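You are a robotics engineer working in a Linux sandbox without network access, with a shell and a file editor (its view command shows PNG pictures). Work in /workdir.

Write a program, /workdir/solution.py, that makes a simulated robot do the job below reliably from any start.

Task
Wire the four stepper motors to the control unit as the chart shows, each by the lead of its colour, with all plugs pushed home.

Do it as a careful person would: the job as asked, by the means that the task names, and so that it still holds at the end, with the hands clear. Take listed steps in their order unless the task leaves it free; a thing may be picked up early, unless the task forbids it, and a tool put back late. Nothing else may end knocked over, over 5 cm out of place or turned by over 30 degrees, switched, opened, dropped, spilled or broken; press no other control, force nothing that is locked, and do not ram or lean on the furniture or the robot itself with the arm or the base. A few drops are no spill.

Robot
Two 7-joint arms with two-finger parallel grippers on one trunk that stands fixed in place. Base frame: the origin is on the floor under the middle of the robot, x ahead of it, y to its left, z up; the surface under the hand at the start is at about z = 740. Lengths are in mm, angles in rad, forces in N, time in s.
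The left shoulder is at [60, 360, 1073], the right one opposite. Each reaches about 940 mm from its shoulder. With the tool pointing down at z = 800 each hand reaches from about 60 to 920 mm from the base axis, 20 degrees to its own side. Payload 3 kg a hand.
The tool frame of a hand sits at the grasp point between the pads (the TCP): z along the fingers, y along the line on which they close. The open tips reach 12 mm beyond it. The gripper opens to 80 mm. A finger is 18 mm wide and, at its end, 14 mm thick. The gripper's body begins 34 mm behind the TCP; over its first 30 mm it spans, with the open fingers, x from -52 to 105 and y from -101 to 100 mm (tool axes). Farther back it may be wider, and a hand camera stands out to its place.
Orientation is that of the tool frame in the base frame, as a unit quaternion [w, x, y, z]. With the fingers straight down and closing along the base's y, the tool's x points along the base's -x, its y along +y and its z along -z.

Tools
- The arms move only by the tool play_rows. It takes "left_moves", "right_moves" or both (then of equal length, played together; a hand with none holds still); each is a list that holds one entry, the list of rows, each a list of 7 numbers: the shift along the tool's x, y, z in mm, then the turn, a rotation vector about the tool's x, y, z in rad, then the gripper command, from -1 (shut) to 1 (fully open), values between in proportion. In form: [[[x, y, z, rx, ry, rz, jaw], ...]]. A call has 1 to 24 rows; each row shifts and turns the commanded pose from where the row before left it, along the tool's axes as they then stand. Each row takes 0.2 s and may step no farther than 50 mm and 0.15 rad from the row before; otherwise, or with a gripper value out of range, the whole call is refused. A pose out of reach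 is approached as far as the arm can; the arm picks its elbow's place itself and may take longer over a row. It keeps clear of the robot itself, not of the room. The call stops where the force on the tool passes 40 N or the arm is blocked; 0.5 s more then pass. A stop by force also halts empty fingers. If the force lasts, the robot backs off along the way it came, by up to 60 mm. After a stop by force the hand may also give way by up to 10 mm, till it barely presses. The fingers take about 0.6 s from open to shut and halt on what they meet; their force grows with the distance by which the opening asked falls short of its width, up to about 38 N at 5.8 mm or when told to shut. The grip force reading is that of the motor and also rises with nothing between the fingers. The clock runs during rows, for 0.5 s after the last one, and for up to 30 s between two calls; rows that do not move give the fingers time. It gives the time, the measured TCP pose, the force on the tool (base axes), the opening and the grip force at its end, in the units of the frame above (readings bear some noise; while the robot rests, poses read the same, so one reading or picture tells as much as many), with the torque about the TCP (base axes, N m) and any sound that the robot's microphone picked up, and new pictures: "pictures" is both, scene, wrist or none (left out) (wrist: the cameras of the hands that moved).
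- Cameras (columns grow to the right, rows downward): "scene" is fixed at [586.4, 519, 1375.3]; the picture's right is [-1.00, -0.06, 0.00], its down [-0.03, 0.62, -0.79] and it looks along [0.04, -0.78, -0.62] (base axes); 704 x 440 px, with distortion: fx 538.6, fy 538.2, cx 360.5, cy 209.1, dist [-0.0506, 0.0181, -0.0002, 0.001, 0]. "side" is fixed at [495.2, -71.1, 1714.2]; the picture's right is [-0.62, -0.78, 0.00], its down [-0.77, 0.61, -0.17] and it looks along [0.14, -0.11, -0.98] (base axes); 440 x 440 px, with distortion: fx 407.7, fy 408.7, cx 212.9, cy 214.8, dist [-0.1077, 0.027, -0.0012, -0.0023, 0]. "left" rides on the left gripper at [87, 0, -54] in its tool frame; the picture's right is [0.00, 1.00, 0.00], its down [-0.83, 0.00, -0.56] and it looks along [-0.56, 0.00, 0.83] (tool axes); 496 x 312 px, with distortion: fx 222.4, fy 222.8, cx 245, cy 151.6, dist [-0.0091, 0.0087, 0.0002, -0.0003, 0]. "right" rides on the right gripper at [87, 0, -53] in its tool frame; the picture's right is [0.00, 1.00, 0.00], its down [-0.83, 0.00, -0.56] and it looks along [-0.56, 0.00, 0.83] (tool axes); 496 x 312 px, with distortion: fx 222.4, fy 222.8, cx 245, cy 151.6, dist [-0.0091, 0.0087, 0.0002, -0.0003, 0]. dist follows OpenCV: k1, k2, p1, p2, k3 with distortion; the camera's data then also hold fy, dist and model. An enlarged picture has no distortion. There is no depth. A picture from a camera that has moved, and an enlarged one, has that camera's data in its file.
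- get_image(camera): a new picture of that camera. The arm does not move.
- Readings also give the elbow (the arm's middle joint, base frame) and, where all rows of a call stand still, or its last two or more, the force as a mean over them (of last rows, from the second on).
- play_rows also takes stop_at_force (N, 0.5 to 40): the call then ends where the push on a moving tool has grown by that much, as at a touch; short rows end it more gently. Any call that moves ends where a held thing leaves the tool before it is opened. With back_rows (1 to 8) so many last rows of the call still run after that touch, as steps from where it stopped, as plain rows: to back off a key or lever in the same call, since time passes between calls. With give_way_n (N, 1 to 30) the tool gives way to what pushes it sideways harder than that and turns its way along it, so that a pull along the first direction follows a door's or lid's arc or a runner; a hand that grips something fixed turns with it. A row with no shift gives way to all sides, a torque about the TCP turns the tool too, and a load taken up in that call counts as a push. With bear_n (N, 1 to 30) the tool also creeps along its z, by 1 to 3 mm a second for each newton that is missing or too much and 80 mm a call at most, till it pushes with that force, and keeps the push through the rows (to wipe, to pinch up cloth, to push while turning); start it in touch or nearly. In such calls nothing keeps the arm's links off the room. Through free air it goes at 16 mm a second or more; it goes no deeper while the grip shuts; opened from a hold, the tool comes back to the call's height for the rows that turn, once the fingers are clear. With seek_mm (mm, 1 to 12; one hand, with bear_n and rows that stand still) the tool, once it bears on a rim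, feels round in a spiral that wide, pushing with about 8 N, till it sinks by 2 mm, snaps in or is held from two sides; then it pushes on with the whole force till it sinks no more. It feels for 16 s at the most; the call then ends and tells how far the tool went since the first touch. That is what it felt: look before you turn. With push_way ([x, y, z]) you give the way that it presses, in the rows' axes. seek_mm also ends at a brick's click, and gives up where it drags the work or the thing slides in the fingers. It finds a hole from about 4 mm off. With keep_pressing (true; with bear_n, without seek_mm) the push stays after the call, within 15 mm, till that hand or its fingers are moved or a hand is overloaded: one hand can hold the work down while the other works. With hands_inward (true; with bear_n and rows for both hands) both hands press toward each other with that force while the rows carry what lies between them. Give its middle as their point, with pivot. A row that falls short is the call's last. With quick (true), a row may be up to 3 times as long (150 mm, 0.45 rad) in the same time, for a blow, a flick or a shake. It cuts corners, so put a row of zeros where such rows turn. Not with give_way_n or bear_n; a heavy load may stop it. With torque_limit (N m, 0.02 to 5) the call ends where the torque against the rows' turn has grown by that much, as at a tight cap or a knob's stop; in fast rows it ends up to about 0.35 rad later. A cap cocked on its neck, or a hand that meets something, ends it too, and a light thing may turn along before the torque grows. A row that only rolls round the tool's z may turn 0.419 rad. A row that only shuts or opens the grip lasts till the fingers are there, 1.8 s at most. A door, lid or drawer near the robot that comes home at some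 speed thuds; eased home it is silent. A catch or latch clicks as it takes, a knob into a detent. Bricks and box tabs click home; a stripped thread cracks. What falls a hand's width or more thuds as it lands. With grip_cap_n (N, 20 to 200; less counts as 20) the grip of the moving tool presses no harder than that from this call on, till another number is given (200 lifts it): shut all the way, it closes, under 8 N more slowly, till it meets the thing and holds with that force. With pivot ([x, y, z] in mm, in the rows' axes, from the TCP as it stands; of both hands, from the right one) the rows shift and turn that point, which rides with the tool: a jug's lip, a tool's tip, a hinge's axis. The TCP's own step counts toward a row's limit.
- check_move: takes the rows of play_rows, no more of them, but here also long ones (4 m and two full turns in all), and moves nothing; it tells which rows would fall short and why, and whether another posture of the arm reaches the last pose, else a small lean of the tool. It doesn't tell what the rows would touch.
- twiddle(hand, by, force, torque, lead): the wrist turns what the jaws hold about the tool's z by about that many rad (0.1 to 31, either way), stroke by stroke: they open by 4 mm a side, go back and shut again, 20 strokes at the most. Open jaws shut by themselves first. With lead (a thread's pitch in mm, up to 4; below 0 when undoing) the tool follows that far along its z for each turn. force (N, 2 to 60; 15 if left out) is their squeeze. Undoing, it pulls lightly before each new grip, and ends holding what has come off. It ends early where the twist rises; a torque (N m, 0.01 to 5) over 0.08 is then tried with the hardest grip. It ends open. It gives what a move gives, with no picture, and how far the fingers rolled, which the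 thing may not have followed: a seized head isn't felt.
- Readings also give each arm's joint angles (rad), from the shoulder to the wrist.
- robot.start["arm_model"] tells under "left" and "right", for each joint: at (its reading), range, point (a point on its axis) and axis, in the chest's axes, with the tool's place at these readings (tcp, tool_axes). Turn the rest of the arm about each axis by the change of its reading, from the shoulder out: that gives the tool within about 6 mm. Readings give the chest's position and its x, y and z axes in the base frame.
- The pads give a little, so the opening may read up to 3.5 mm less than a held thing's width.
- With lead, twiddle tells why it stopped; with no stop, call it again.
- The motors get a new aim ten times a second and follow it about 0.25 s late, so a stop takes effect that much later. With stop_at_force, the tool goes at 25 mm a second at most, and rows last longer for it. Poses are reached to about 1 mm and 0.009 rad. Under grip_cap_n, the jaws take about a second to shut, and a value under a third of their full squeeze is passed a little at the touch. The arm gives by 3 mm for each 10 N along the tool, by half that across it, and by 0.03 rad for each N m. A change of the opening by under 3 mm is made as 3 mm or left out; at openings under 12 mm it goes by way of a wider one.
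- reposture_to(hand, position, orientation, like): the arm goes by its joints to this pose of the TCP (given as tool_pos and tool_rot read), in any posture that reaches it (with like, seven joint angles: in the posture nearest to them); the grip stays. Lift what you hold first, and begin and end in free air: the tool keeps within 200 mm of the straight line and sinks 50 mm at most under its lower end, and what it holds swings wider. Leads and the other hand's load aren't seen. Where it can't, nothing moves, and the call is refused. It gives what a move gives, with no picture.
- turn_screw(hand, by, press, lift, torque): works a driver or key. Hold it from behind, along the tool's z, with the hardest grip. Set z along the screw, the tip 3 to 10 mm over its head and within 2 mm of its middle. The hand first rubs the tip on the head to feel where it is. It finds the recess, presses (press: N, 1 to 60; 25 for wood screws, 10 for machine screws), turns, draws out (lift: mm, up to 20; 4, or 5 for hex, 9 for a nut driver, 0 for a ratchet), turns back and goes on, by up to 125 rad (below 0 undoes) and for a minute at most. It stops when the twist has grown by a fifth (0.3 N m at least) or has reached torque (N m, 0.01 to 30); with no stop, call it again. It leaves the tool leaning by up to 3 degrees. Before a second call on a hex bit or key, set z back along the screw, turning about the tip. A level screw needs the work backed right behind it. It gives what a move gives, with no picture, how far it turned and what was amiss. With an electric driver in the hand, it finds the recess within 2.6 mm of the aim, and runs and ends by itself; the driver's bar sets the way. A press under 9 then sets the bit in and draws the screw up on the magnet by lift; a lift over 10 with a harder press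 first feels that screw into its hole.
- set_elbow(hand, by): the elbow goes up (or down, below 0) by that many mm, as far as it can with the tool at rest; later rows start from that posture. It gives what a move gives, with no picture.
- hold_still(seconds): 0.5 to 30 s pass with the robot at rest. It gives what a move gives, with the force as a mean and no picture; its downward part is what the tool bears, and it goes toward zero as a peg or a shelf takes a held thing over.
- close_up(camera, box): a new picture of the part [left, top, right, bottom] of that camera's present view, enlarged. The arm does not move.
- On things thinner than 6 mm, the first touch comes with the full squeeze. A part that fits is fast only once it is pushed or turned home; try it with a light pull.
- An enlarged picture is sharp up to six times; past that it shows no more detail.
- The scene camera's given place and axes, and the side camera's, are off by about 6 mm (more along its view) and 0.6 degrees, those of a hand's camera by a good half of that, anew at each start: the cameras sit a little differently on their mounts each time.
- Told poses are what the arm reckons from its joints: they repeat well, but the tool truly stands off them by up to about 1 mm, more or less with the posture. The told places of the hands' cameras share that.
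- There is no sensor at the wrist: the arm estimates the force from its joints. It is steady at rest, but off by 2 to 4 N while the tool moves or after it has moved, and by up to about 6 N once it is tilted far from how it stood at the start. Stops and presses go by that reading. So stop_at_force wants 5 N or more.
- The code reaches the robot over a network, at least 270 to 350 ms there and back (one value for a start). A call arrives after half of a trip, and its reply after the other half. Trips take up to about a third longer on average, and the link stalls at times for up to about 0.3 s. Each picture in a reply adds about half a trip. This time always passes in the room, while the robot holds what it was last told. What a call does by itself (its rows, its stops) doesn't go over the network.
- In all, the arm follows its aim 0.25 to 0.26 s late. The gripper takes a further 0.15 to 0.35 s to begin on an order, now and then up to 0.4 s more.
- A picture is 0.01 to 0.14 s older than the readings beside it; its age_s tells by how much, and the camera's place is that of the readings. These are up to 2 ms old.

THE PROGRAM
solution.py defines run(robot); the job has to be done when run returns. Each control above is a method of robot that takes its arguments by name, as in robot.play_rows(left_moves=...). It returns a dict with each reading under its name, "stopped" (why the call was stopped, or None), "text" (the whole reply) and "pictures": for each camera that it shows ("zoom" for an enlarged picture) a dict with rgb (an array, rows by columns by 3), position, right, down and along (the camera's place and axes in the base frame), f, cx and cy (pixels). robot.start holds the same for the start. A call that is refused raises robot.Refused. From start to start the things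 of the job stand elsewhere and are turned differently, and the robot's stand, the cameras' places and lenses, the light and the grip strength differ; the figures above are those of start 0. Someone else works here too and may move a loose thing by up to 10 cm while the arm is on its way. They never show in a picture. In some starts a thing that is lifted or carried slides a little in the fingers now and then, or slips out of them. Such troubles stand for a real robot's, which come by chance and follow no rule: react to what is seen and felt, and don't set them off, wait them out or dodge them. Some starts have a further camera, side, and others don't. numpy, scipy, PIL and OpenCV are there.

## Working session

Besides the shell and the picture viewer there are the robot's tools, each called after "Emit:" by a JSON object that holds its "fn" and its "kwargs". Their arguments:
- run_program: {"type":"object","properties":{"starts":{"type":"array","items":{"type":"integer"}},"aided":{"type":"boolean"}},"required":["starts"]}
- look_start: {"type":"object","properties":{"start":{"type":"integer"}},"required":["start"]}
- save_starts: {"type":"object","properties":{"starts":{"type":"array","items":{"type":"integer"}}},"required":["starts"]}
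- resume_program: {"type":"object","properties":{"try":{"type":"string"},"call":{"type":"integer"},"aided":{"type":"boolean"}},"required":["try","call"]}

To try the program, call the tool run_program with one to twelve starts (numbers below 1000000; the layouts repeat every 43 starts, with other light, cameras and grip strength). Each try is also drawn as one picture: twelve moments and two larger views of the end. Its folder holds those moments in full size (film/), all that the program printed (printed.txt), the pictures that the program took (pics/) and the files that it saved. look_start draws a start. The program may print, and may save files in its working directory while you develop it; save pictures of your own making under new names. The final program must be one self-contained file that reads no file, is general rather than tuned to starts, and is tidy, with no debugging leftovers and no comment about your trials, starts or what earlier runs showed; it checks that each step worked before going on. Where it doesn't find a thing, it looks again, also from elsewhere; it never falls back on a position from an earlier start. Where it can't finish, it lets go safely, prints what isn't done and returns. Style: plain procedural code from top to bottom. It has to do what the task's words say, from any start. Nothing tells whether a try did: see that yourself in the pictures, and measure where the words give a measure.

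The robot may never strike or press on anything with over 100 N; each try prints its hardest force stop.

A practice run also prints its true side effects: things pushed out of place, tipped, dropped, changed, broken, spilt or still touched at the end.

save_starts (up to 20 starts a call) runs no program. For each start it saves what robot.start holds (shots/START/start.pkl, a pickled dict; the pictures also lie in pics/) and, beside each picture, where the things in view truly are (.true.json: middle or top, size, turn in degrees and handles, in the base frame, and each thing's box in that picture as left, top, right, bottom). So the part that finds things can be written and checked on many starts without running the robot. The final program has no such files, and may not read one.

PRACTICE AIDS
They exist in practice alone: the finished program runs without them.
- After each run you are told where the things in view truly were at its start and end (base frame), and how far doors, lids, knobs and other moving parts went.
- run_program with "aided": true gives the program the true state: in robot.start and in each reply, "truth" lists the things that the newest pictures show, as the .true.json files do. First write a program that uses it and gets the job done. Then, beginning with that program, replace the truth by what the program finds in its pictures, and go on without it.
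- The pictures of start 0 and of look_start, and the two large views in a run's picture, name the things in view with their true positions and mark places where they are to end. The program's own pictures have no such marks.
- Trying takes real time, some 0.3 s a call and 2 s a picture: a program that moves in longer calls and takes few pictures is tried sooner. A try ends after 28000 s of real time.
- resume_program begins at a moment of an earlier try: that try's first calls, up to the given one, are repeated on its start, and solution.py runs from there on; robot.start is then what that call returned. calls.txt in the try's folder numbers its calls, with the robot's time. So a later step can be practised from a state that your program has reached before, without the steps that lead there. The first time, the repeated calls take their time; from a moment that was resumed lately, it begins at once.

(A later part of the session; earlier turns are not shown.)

View /workdir/runs/047_start276/film.png

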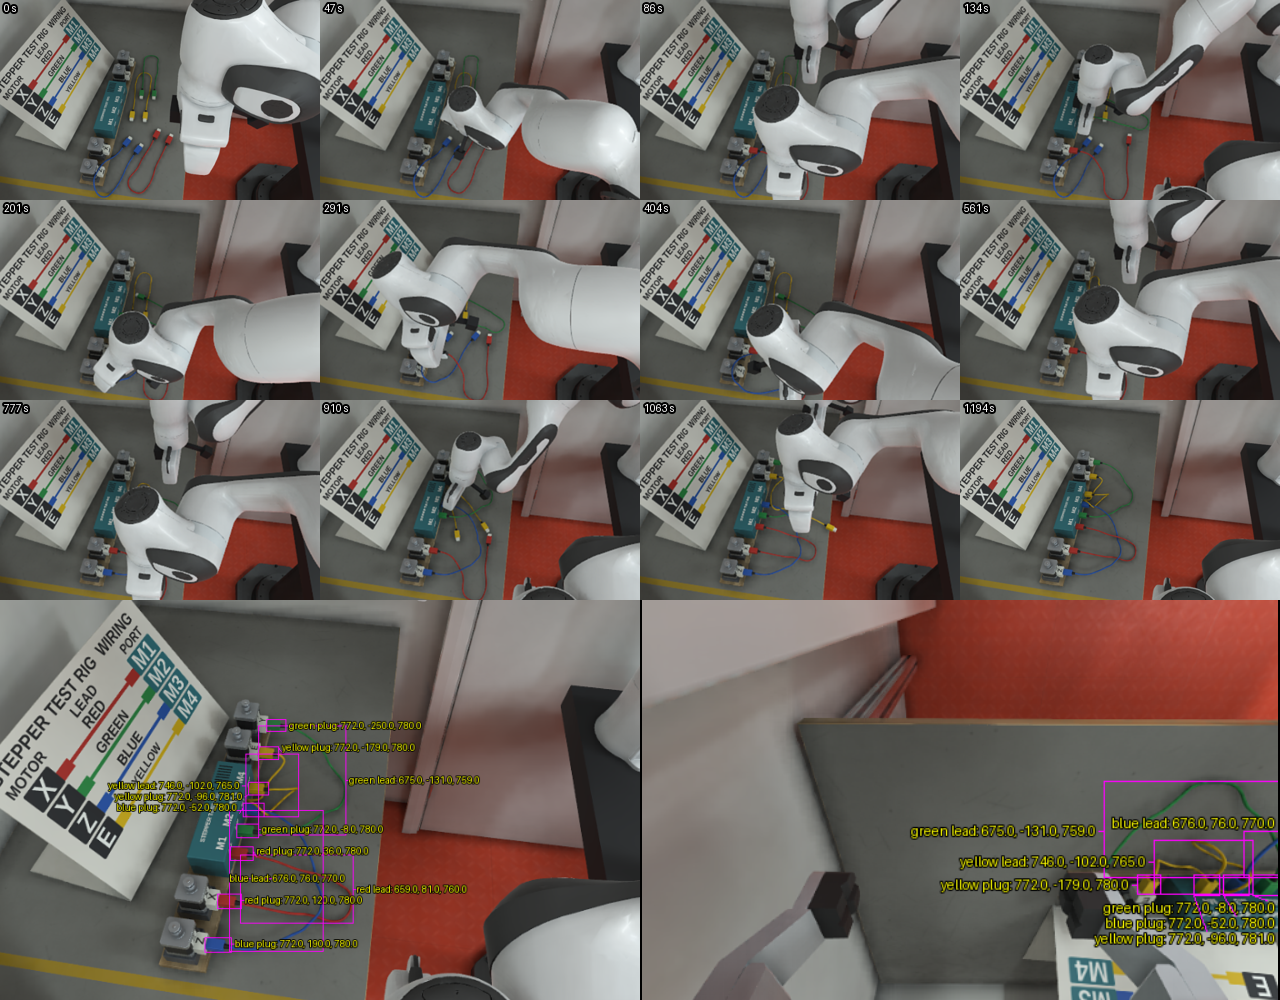

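```bash
cd /workdir && ls && wc -l src/*.py && cat src/9_run.py
```

```text
__pycache__
build.sh
col.py
dev.py
dev_chart.py
dev_dangle.py
dev_e.py
dev_haul.py
dev_ins.py
dev_jam.py
dev_snag.py
dev_survey.py
dev_tip.py
dev_tip2.py
dev_v1.py
dev_v2.py
dev_v3.py
dims.py
ed.py
final.py
fing.py
geo.py
lastpics.py
lg.py
lib.py
main.py
mk.py
mont.py
mont2.py
pics
pics_at.py
pushes.py
rod.py
rod2.py
rod3.py
runs
shots
show.py
solution.py
src
src_v1
src_v2
src_v3
src_v4
src_v5
src_v6
src_v7
src_v8
src_v9
start0
t1.py
t10.py
t11.py
t12.py
t13.py
t14.py
t2.py
t3.py
t4.py
t5.py
t6.py
t7.py
t8.py
t9.py
tall.py
tc.py
th.py
th2.py
tm.py
tmp
tr.py
tr2.py
tr3.py
ts.py
zooms.py
   46 src/1_head.py
  135 src/2_geometry.py
  170 src/3_fitting.py
  203 src/4_robot.py
   75 src/5a_chart.py
  297 src/5b_survey.py
  135 src/6a_grasp.py
  213 src/6b_drag.py
  109 src/6c_plan.py
  337 src/7_handling.py
   15 src/8_log.py
   85 src/9_run.py
 1820 total
# ---------------------------------------------------------------- the job

def all_plugged(job):
    return len(job["plugged"]) == 2 * len(LEADS)


def take_step(job, scene, step):
    """Carry out a step, and end with an empty hand also if the robot refuses a move on the way."""
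    hand = step["hand"]
    log('DO','drag' if 'path' in step else 'plug',step.get('colour','NUT'),NAME.get(step.get('socket'),'HAUL'),hand,round(step['cost'],1),step.get('log',''))
    clear_for(job, hand)
    try:
        if "nut" in step:
            lift_nut(job, step)
        elif "path" in step:
            drag_clear(job, scene, step)
        else:
            plug_in(job, scene, step)
    except job["robot"].Refused as refusal:
        print(f"A move was refused: {refusal}")
        if job["jaw"][hand] == -1:
            put_down(job, hand)
    job["tried"].append(step["tool"][0])


def wire_up(job):
    """Survey the table and take the best step, over and over, till all plugs are home or nothing helps."""
    idle = 0
    for _ in range(MOST_STEPS):
        scene = survey(job)
        dump(job,'s%02d'%_,scene); log('==',_,'t',job['readings']['t'],*[NAME[s] for s in job['plugged']]) #DEV
        step = choose_step(job, scene)
        idle = 0 if step else idle + 1
        if step and "nut" in step:
            job["set_aside"].append(step)
        if step:
            take_step(job, scene, step)
        if all_plugged(job):
            check_seated(job)
        if all_plugged(job) or idle == MOST_IDLE_SURVEYS:
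            return


def put_back(job, lift):
    """Stand a nut back where it was before it was lifted aside. Returns whether it is seen there."""
    clear_for(job, lift["hand"])
    for _ in range(4):
        scene = {"cables": {}, "ends": [], "nuts": nuts_around(job, lift["hand"], lift["nut"])}
        log('==',50+_,'t',job['readings']['t']); log('  home',nearest(lift["nut"], scene["nuts"]),flat(job,scene['nuts']).round()) #DEV
        if nearest(lift["nut"], scene["nuts"]) < 12:
            return True
        strays = scene["nuts"][distances(scene["nuts"], lift["other_nuts"]) > 25]
        nut = min(strays, key=lambda nut: nearest(nut, lift["goal"]), default=None)
        step = None if nut is None else best_lift(job, scene, nut, lift["nut"])
        if step:
            take_step(job, scene, step)
    return False


def report(job):
    """Print what isn't done."""
    if "wiring" not in job:
        print("Not done: no lead is plugged in, as the rig or its chart could not be made out.")
        return
    for colour in LEADS:
        for socket in free_sockets(job, colour):
            print(f"Not done: the {colour} lead is not plugged into its {'port' if socket in PORTS else 'motor'}.")
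    if job["set_aside"]:
        print("Not done: a levelling nut that was set aside is not back in its place.")
    if all_plugged(job):
        print("All four motors are wired, with all plugs pushed home.")


def run(robot):
    job = new_job(robot)
    try:
        if find_cameras_and_rig(job) and read_wiring(job):
            wire_up(job)
            job["set_aside"] = [lift for lift in reversed(job["set_aside"]) if not put_back(job, lift)]
    except robot.Refused as refusal:
        print(f"A move was refused: {refusal}")
    for hand in HANDS:
        with contextlib.suppress(robot.Refused):
            park(job, hand)
    report(job)
```

```bash
cd /workdir && cat src/1_head.py && python3 lg.py 046 251 | head -150
```

```text
"""Wire four stepper motors to a control unit, one coloured lead each.

Lengths are in mm. A pose is a pair (position, rotation matrix) in the base frame.
Rig axes: the origin is on the table under the middle of the control unit's face, x goes into the
sockets, y to the robot's left, z up. Plug axes: the origin is where the nose leaves the body,
x goes along the nose, y across the wide side. A socket goes by its y in rig axes.
"""
import contextlib
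import itertools

import cv2
import numpy as np
from scipy import ndimage
from scipy.optimize import linear_sum_assignment
from scipy.spatial.transform import Rotation

HANDS = ("left", "right")
SIDE = {"left": 1, "right": -1}
SHOULDER = {hand: np.array([60., 360. * SIDE[hand], 1073.]) for hand in HANDS}
HUES = {"red": 2, "green": 138, "blue": 221, "yellow": 47, "teal": 193}
CHROMA = {"red": (1, -.5, -.5), "green": (-.5, 1, -.5), "blue": (-.5, -.5, 1), "yellow": (.5, .5, -1),
          "teal": (-1, .5, .5)}
LEADS = ("red", "green", "blue", "yellow")
UP = np.array([0., 0., 1.])
FINGERS_DOWN = np.diag([-1., 1., -1.])

TABLE_Z = 740.
PORTS = (66., 22., -22., -66.)
MOTORS = (220., 150., -150., -220.)
SOCKET_Z = 40.
RIM_SIZE, RIM_WIDTH = (13.65, 9.85), .7
UNIT_BOX = ((0., -97., 11.), (60.5, 97., 67.5))
BODY_BOX = ((-26., -8., -6.5), (0., 8., 6.5))
NOSE_LENGTH = 10.1
TAIL_END = (-35., 0., 0.)
CABLE_STEP, CABLE_STEPS = 6., 64
NUT_RADIUS, NUT_HEIGHT = 17., 14.
NUT_OPENING, NUT_LIFT = 46., 9.

MOST_STEPS, MOST_IDLE_SURVEYS = 40, 3
CLOSE_HEIGHT, CLEAR_HEIGHT = 80., 130.
SIGHTING_OFFSETS = ((-24, 0, -7), (-28, 0, -11), (-22, 0, -7), (-26, 0, -13), (-24, 0, -9))
SURVEY_STOPS = (((-170, 90, 200, -6), (-170, -90, 200, -6), (-75, 0, 175, -18)),
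                ((-230, -130, 150, 10), (-230, 0, 150, 10), (-230, 130, 150, 10)))


#### 251Traceback (most recent call last):
  File "/workdir/lg.py", line 7, in <module>
    for l in open('runs/%s_start%s/log.txt'%(run,st)):
             ~~~~^^^^^^^^^^^^^^^^^^^^^^^^^^^^^^^^^^^^
FileNotFoundError: [Errno 2] No such file or directory: 'runs/046_start251/log.txt'
```

```bash
cd /workdir && python3 lg.py 047 251 | head -150; cat src/7_handling.py
```

```text
#### 251
0 Er; 1 plug green M2 right 22.7 | grasp 12.3 (-70 -50 20|107 -1 -12) seated 0.5
2 plug green Y right 3.8 | put down 15.1
3 plug green Y right 0.9 | put down 15.1
4 plug green Y right 9.2 | grasp 9.0 (-79 -211 21|-53 10 12) | put down 15.1
5 plug green Y right 3.2 | put down 15.1
6 plug green Y right 5.2 | grasp 8.1 (-87 -211 21|-48 -15 12) | put down 15.1
7 plug green Y right 8.8 | grasp 9.0 (-89 -210 16|-45 -4 0) | push 4.0 True False [ 0.2 0.7 -0.8] [-10.8 -0.4 1.4] | push 7.0 True False [ 3.8 0.8 -0.7] [-10. -0.3 0.5] | push 10.0 True True [ 5.2 0.7 -1.2] [-16.2 0.1 3.1] seated 6.0
8 plug blue Z left 19.9 | no grip
9 M3l; 10 drag red X left 20.8 (13, 59, 50, 0, '(-143 120 7|-126 0 0)')
11 Xl; 12 Zl; 13 drag yellow M4 right 90.9 (5, 270, 25, -35, '(-102 -80 6|54 0 0)')
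14 M1l; 15 M4r; # ---------------------------------------------------------------- picking, dragging and plugging

PLUG_CORNERS = np.vstack([lattice((-26, 0), (-8, 8), (-6.5, 6.5)), [[NOSE_LENGTH, 0, 0]]])
MOUTH_CORNERS = lattice((0,), (-7, 7), (-5, 5))
PAD_MIDDLE = np.array([0., 0., 6.])
PAD_TOP = np.vstack([lattice(range(-5, 9), range(1, 9), (-5.7,)), lattice(range(-5, 9), (10.5,), (-7, -8.5))])


def see_plug(job, hand, colour, plug):
    """A loose plug's exact pose from close by, or None where it isn't there any more."""
    view = look_closely(job, hand, to_base(plug, PLUG_CORNERS), 9)
    fits = [fit_plug([view], colour, (plug[0], plug[1] @ turn("x", roll)), (3, 3, 2, 20, 10, 10), (5, 3, 2, 1, .5), .5)
            for roll in (0, 90)]
    pose, body_share, _ = max(fits, key=lambda fit: 2 * fit[1] + fit[2])
    log('  see',['%.2f %.2f'%f[1:] for f in fits],show(job,pose))
    return upright(pose) if body_share > .5 else None


def see_cable(job, hand, colour, piece):
    """How far a piece of cable lies aside from where it is thought to be, or None where it isn't seen."""
    view = look_closely(job, hand, piece, 15)
    across = np.cross(UP, piece[-1] - piece[0])
    offsets = np.outer(np.arange(-9, 9.1, .5), across / np.linalg.norm(across))
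    mask = blurred(colour_masks(view)[colour], pixels_per_mm(view, piece[0]))
    shows = sample(mask, project(view, piece + offsets[:, None])).mean(axis=1) - np.linalg.norm(offsets, axis=1) / 60
    log('  cable',offsets[shows.argmax()].round(1),round(shows.max(),2))
    return offsets[shows.argmax()] if shows.max() > .25 else None


def see_nut(job, hand, nut):
    """How far a nut stands from where it is thought to be, or None where it isn't there any more."""
    offsets = lattice(np.arange(-26, 27), np.arange(-26, 27), (0,))
    view = look_closely(job, hand, nut + offsets, 2)
    blue = sample(np.float32(colour_masks(view)["blue"]), project(view, nut + offsets + 3 * UP))
    log('  nut',(blue @ offsets / blue.sum()).round(1),round(blue.sum()/(np.pi * NUT_RADIUS ** 2),2))
    return blue @ offsets / blue.sum() if blue.sum() > .85 * np.pi * NUT_RADIUS ** 2 else None


def holds_plug(job, hand):
    return 14 < opening(job, hand) < 16.5


def see_held_plug(view, colour, held):
    """The pose of the held plug in tool axes, also if it has swivelled between the pads, or None."""
    fits = []
    for swivel in (0, -10, 10, -20, 20, -30, 30, -40, 40):
        guess = compose((PAD_MIDDLE, turn("y", swivel)), (held[0] - PAD_MIDDLE, held[1]))
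        fits.append(fit_plug([view], colour, compose(view["tool"], guess), (4, 1, 3, 4, 8, 4), (3, 2, 1, .6, .4), .5))
        if fits[-1][1] > .8:
            break
    pose, body_share, nose_share = max(fits, key=lambda fit: fit[1] + fit[2] / 6)
    held = compose(inverse(view["tool"]), pose)
    log('  held',held[0].round(1),Rotation.from_matrix(FINGERS_DOWN@held[1]).as_rotvec(degrees=True).round(1),round(body_share,2),round(nose_share,2))
    return held if body_share + nose_share / 6 > .6 else None


def see_socket(job, hand, colour, held, socket):
    """The held plug's pose in tool axes and the socket's pose, both from one picture; None for what isn't seen."""
    guess = socket_pose(job, socket)
    corners = to_base(compose(tool_pose(job, hand), held), PLUG_CORNERS), to_base(guess, MOUTH_CORNERS)
    view = look_closely(job, hand, np.vstack(corners), 4)
    pose, (share,) = fit_pose(guess, (1, 3, 3, .2, .2, .2),
                              lambda at, reach: rim_edges(view, at, reach, socket not in PORTS), (3.5, 2, 1, .5), .5)
    log('  socket',to_local(guess,pose[0]).round(1),round(share,2))
    return see_held_plug(view, colour, held), pose if share > .7 else None


def see_depth(job, hand, colour, mouth):
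    """How far the body of the plug in a socket is past the mouth, seen from over it, or None."""
    view = look_closely(job, hand, to_base(mouth, PLUG_CORNERS), 6)
    pose, body_share, _ = fit_plug([view], colour, mouth, (4, 1, .7, 3, 3, 3), (3, 2, 1, .5), .5)
    log('  seated',to_local(mouth,pose[0]).round(1),show(job,pose),round(body_share,2))
    return to_local(mouth, pose[0])[0] if body_share > .5 else None


def hover(job, hand, tool):
    """Bring an empty hand over a grasp, near enough for a close look. Returns whether nothing stopped it."""
    aim_jaws(job, hand, 44)
    return travel(job, hand, raised(tool, max(CLOSE_HEIGHT, tool[0][2] - TABLE_Z + 45)), CLEAR_HEIGHT, settle=2)


def come_down(job, hand, tool, width):
    """Lower the open fingers to a grasp, feeling the way at the end. Returns how far short they stay."""
    aim_jaws(job, hand, width)
    if (move(job, {hand: [raised(tool, CLOSE_HEIGHT), (tool[0] + 20 * UP, tool[1])]}, speed=70., settle=2)
            and move(job, {hand: [(tool[0] + 5 * UP, tool[1])]}, speed=12., stop_at_force=8)):
        move(job, {hand: [tool]}, speed=7., settle=1, stop_at_force=6)
    log('  down',(tool_pose(job,hand)[0]-tool[0]).round(1),force(job,hand),(job['readings']['stopped'] or '')[:60])
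    return tool_pose(job, hand)[0][2] - tool[0][2]


def snagged_side(job, hand):
    """The sign of the tool's y for the finger that a cable hangs on, or 0 if both are free."""
    tops = np.array([(PAD_TOP + [0, opening(job, hand) / 2, 0]) * [1, side, 1] for side in (-1, 1)])
    view = look_closely(job, hand, to_base(tool_pose(job, hand), np.vstack(tops)), 5)
    masks, pixels = colour_masks(view), project(view, to_base(view["tool"], tops))
    shares = sum(sample(np.float32(masks[colour]), pixels).mean(axis=1) for colour in LEADS)
    if shares.max() > 0: log('  SNAG',shares.round(2)) #DEV
    return (-1, 1)[shares.argmax()] if shares.max() > .04 else 0


def shed_cable(job, hand, side):
    """Away from the rig, roll the fingers outward till a cable slides off the one on this side, and come back."""
    start = tool_pose(job, hand)
    x, y, _ = to_local(job["rig"], start[0])
    place = to_base(job["rig"], [min(x, -120.), y, 110.])
    outward = turn("z", heading(place - SHOULDER[hand]))[:, 0]
    for yaw in sorted(range(-180, 180, 15), key=abs):
        level = place, turn("z", yaw) @ start[1]
        rolled = place, level[1] @ turn("x", -70 * side)
        if rolled[1][:, 2] @ outward > .5 and carry_margin(hand, start, level) > -10:
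            aim_jaws(job, hand, 56)
            move(job, {hand: [level, rolled]}, speed=60., settle=4)
            move(job, {hand: [level, start]}, speed=60., settle=2)
            return


def let_go(job, hand, width):
    """Open the fingers a little, take the hand straight up, and see that no cable has come along."""
    set_jaws(job, hand, width)
    rise(job, hand, CLOSE_HEIGHT)
    for _ in range(3):
        side = snagged_side(job, hand)
        if not side:
            return
        shed_cable(job, hand, side)


def put_down(job, hand):
    """Lay whatever the hand holds on the table, away from the rig."""
    place, rotation = tool_pose(job, hand)
    if opening(job, hand) > 1:
        x, y, height = to_local(job["rig"], place)
        clear = to_base(job["rig"], [np.clip(x, -170., -110.), y, height])
        move(job, {hand: [(clear, rotation), (np.append(clear[:2], TABLE_Z + 36), rotation)]}, speed=50.)
        move(job, {hand: [(np.append(clear[:2], TABLE_Z + 19), rotation)]}, speed=12., stop_at_force=6)
    let_go(job, hand, 26)


def tip_over(job, scene, hand, plug):
    """Roll a plug from its narrow side onto its wide one: one finger draws a top edge along, the other follows up.

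    It goes towards the middle of the table, or the other way if that has been tried.
    """
    middle, rotation = body_middle(plug), hand_rotation(heading(plug[1][:, 0]))
    way = rotation[:, 1] * np.sign(rotation[:, 1] @ (to_base(job["rig"], [-120, 0, 0]) - middle))
    way *= (-1) ** np.sum(distances(job["tried"], middle) < 30)
    touching = raised((middle - 4 * way, rotation), 8)[0] + 20 * UP
    path = [(touching + aside * way - down * UP, rotation) for aside, down in ((0, -1), (0, 1.5), (12, 2), (26, 2))]
    if passable(job, scene, hand, 13, path) and come_down(job, hand, path[0], 13) < 3:
        move(job, {hand: path[1:]}, speed=8., settle=1)
    log('  tipped',(way@job['rig'][1]).round(1))
    let_go(job, hand, 13)


def grip_plug(job, scene, step, socket):
    """Shut the fingers on a loose plug, fit for a socket if one is given. Returns the plug's pose, or None."""
    hand, end = step["hand"], step["end"]
    plug = see_plug(job, hand, end["colour"], end["plug"]) if hover(job, hand, step["tool"]) else None
    if plug is None:
        return None
    if plug[1][2, 2] < .6:
        tip_over(job, scene, hand, plug)
        return None
    grip = best_grip(job, scene, end, faced(plug, step.get("backwards")), socket, [hand])
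    if "tool" not in grip:
        log('  no grip')
        return None
    log('  grasp',round(grip['cost'],1),show(job,(grip['tool'][0],grip['tool'][1]@FINGERS_DOWN)))
    if come_down(job, hand, grip["tool"], grip["width"]) < 4:
        set_jaws(job, hand, 0)
    log('  shut',opening(job,hand),job['readings'][hand+'_grasp_force'])
    if holds_plug(job, hand):
        return plug
    let_go(job, hand, grip["width"])
    return None


def pinch_cable(job, scene, step):
    """Shut the fingers on a cable. Returns whether they hold it."""
    hand, tool = step["hand"], step["tool"]
    offset = see_cable(job, hand, step["colour"], step["piece"]) if hover(job, hand, tool) else None
    if offset is None or clearance(job, scene, (tool[0] + offset, tool[1]), step["width"]) < -1:
        return False
    come_down(job, hand, (tool[0] + offset - .5 * UP, tool[1]), step["width"])
    set_jaws(job, hand, 0)
    log('  pinch',opening(job,hand))
    if .6 < opening(job, hand) < 5.5:
        return True
    let_go(job, hand, step["width"])
    return False


def ease_off(job, hand, start):
    """Go back towards where a drag began, off any cable that has come taut round the fingers."""
    place, rotation = tool_pose(job, hand)
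    way = start[0] - place
    move(job, {hand: [(place + way * 45 / max(np.linalg.norm(way), 45.), rotation)]}, speed=40.)


def drag_clear(job, scene, step):
    """Take a lead by its cable or by a plug, draw it over the table and let go, with no cable round the fingers."""
    hand, path, width = step["hand"], step["path"], step["width"]
    if not (pinch_cable(job, scene, step) if "piece" in step else grip_plug(job, scene, step, None) is not None):
        return
    if not move(job, {hand: path}, speed=60., stop_at_force=9):
        log('  dragged',opening(job,hand),force(job,hand),job['readings']['stopped'])
        ease_off(job, hand, path[0])
    set_jaws(job, hand, width)
    if opening(job, hand) < width - 2.5:
        log('  JAM',opening(job,hand),width)
        set_jaws(job, hand, 0)
        ease_off(job, hand, path[0])
    let_go(job, hand, width)


def lift_nut(job, step):
    """Take a nut by its rim, carry it low over the table and stand it down."""
    hand, tool = step["hand"], step["tool"]
    offset = see_nut(job, hand, step["nut"]) if hover(job, hand, tool) else None
    if offset is None:
        return
    tool = tool[0] + offset, tool[1]
    if come_down(job, hand, tool, NUT_OPENING) < 2:
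        set_jaws(job, hand, 0)
    taken = abs(opening(job, hand) - 2 * NUT_RADIUS) < 4
    log('  nut shut',opening(job,hand),job['readings'][hand+'_grasp_force'])
    if taken and move(job, {hand: [(tool[0] + NUT_LIFT * UP, tool[1]), *step["path"][1:-1]]}, speed=30., settle=1):
        move(job, {hand: step["path"][-1:]}, speed=8., settle=2, stop_at_force=8)
    log('  nut down',opening(job,hand),(tool_pose(job,hand)[0]-step['path'][-1][0]).round(1),force(job,hand))
    let_go(job, hand, NUT_OPENING)


def sighting_pose(job, socket, held, offset):
    """A tool pose from which the camera sees the socket over the held plug: the flatter its view, the lower."""
    return tool_for(socket_pose(job, socket), held, offset - 22 * max(0., held[1][2, 0] - .17) * UP)


def carry(job, step, plug):
    """Lift the gripped plug and bring it before its socket. Returns its pose in tool axes, or None."""
    hand, colour, socket = step["hand"], step["colour"], step["socket"]
    tool = tool_pose(job, hand)
    held = held_pose(tool, plug)
    away = tool[0] - 16 * in_mouth(job, plug, socket) * job["rig"][1][:, 0], tool[1]
    if not move(job, {hand: [away, raised(away, CLOSE_HEIGHT)]}, speed=60., settle=1) or not holds_plug(job, hand):
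        return None
    view = look_closely(job, hand, to_base(compose(tool_pose(job, hand), held), PLUG_CORNERS), 6)
    held = see_held_plug(view, colour, held)
    if held is None:
        return None
    goal = sighting_pose(job, socket, held, SIGHTING_OFFSETS[0])
    return held if travel(job, hand, goal, CLOSE_HEIGHT, speed=110., settle=3) else None


def push_along(job, hand, held, distance, **options):
    """Move the held plug slowly along its nose. Returns whether nothing stopped it."""
    count = int(abs(distance) / 1.5) + 1
    row = [*(held[1][:, 0] * distance / count).tolist(), 0., 0., 0., job["jaw"][hand]]
    return play(job, {hand: [row] * count + still_rows(job, hand, 1)}, **options)


def depth_in(job, hand, held, mouth):
    return to_local(mouth, compose(tool_pose(job, hand), held)[0])[0]


def push_home(job, hand, held, mouth):
    """Feed the nose into the mouth and push till the plug snaps in, then ease off. Returns whether it did."""
    for depth, speed in ((-17, 25.), (-12.5, 8.)):
        move(job, {hand: [tool_for(mouth, held, [depth, 0, 0])]}, speed, settle=3)
    pre=to_local(mouth, compose(tool_pose(job, hand), held)[0]).round(1) #DEV
    free = push_along(job, hand, held, 5.5, stop_at_force=10)
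    log('  enter',pre,free,round(depth_in(job, hand, held, mouth),1),force(job,hand))
    if not free and depth_in(job, hand, held, mouth) < -8.5:
        play(job, {hand: still_rows(job, hand, 2)}, bear_n=10, seek_mm=3, push_way=held[1][:, 0].tolist())
        log('  seek',to_local(mouth, compose(tool_pose(job, hand), held)[0]).round(1),job['readings']['text'][-200:])
        if "snap" in job["readings"]["text"] or depth_in(job, hand, held, mouth) < -8.5:
            return "snap" in job["readings"]["text"]
    aim = depth_in(job, hand, held, mouth)
    for goal in (4., 7., 10.):
        free = push_along(job, hand, held, goal - aim)
        snapped, aim = "snap" in job["readings"]["text"], goal
        log('  push',goal,free,snapped,to_local(mouth, compose(tool_pose(job, hand), held)[0]).round(1),force(job,hand))
        if snapped or not free:
            break
    if free:
        push_along(job, hand, held, min(0., depth_in(job, hand, held, mouth) + .7 - aim))
    return snapped


def can_seat(job, hand, held, socket):
    """Whether the hand gets the plug into its socket as it holds it now."""
    seated = tool_for(socket_pose(job, socket), held, [0, 0, 0])
    return holds_plug(job, hand) and reach_margin(hand, seated) > -3 and rig_clearance(job, seated, 22) > 0


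def plug_in(job, scene, step):
    """Take a loose plug to its socket, push it home and let go."""
    hand, colour, socket = step["hand"], step["colour"], step["socket"]
    plug = grip_plug(job, scene, step, socket)
    if plug is None:
        return
    held = carry(job, step, plug)
    for offset in SIGHTING_OFFSETS:
        if held is None or not can_seat(job, hand, held, socket):
            break
        sighting = sighting_pose(job, socket, held, offset)
        if np.linalg.norm(sighting[0] - tool_pose(job, hand)[0]) > 3:
            move(job, {hand: [sighting]}, speed=25., settle=3)
        before, (held, mouth) = held, see_socket(job, hand, colour, held, socket)
        steady = held is not None and angle_between(before[1], held[1]) <= 4
        if mouth is None or not steady or not can_seat(job, hand, held, socket):
            continue
        if push_home(job, hand, held, mouth):
            let_go(job, hand, 26)
            depth = see_depth(job, hand, colour, mouth)
            if depth is None or depth > -4.5:
                job["plugged"][socket] = {"colour": colour, "hand": hand, "from": tool_pose(job, hand),
                                          "mouth": mouth, "depth": depth}
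            return
        push_along(job, hand, held, -18 - depth_in(job, hand, held, mouth))
    log('  put down',opening(job,hand))
    put_down(job, hand)


def check_seated(job):
    """Look once more at each plug that was pushed home, and strike off any that has come out since."""
    for socket, seat in sorted(job["plugged"].items(), key=lambda item: (item[1]["hand"], item[0])):
        hand = seat["hand"]
        clear_for(job, hand)
        aim_jaws(job, hand, 26)
        if seat["depth"] is not None and travel(job, hand, seat["from"], CLEAR_HEIGHT, settle=2):
            depth = see_depth(job, hand, seat["colour"], seat["mouth"])
            log('  recheck',socket,round(seat['depth'],1),depth and round(depth,1))
            if depth is None or depth < min(seat["depth"] - 2, -1.2):
                del job["plugged"][socket]
```

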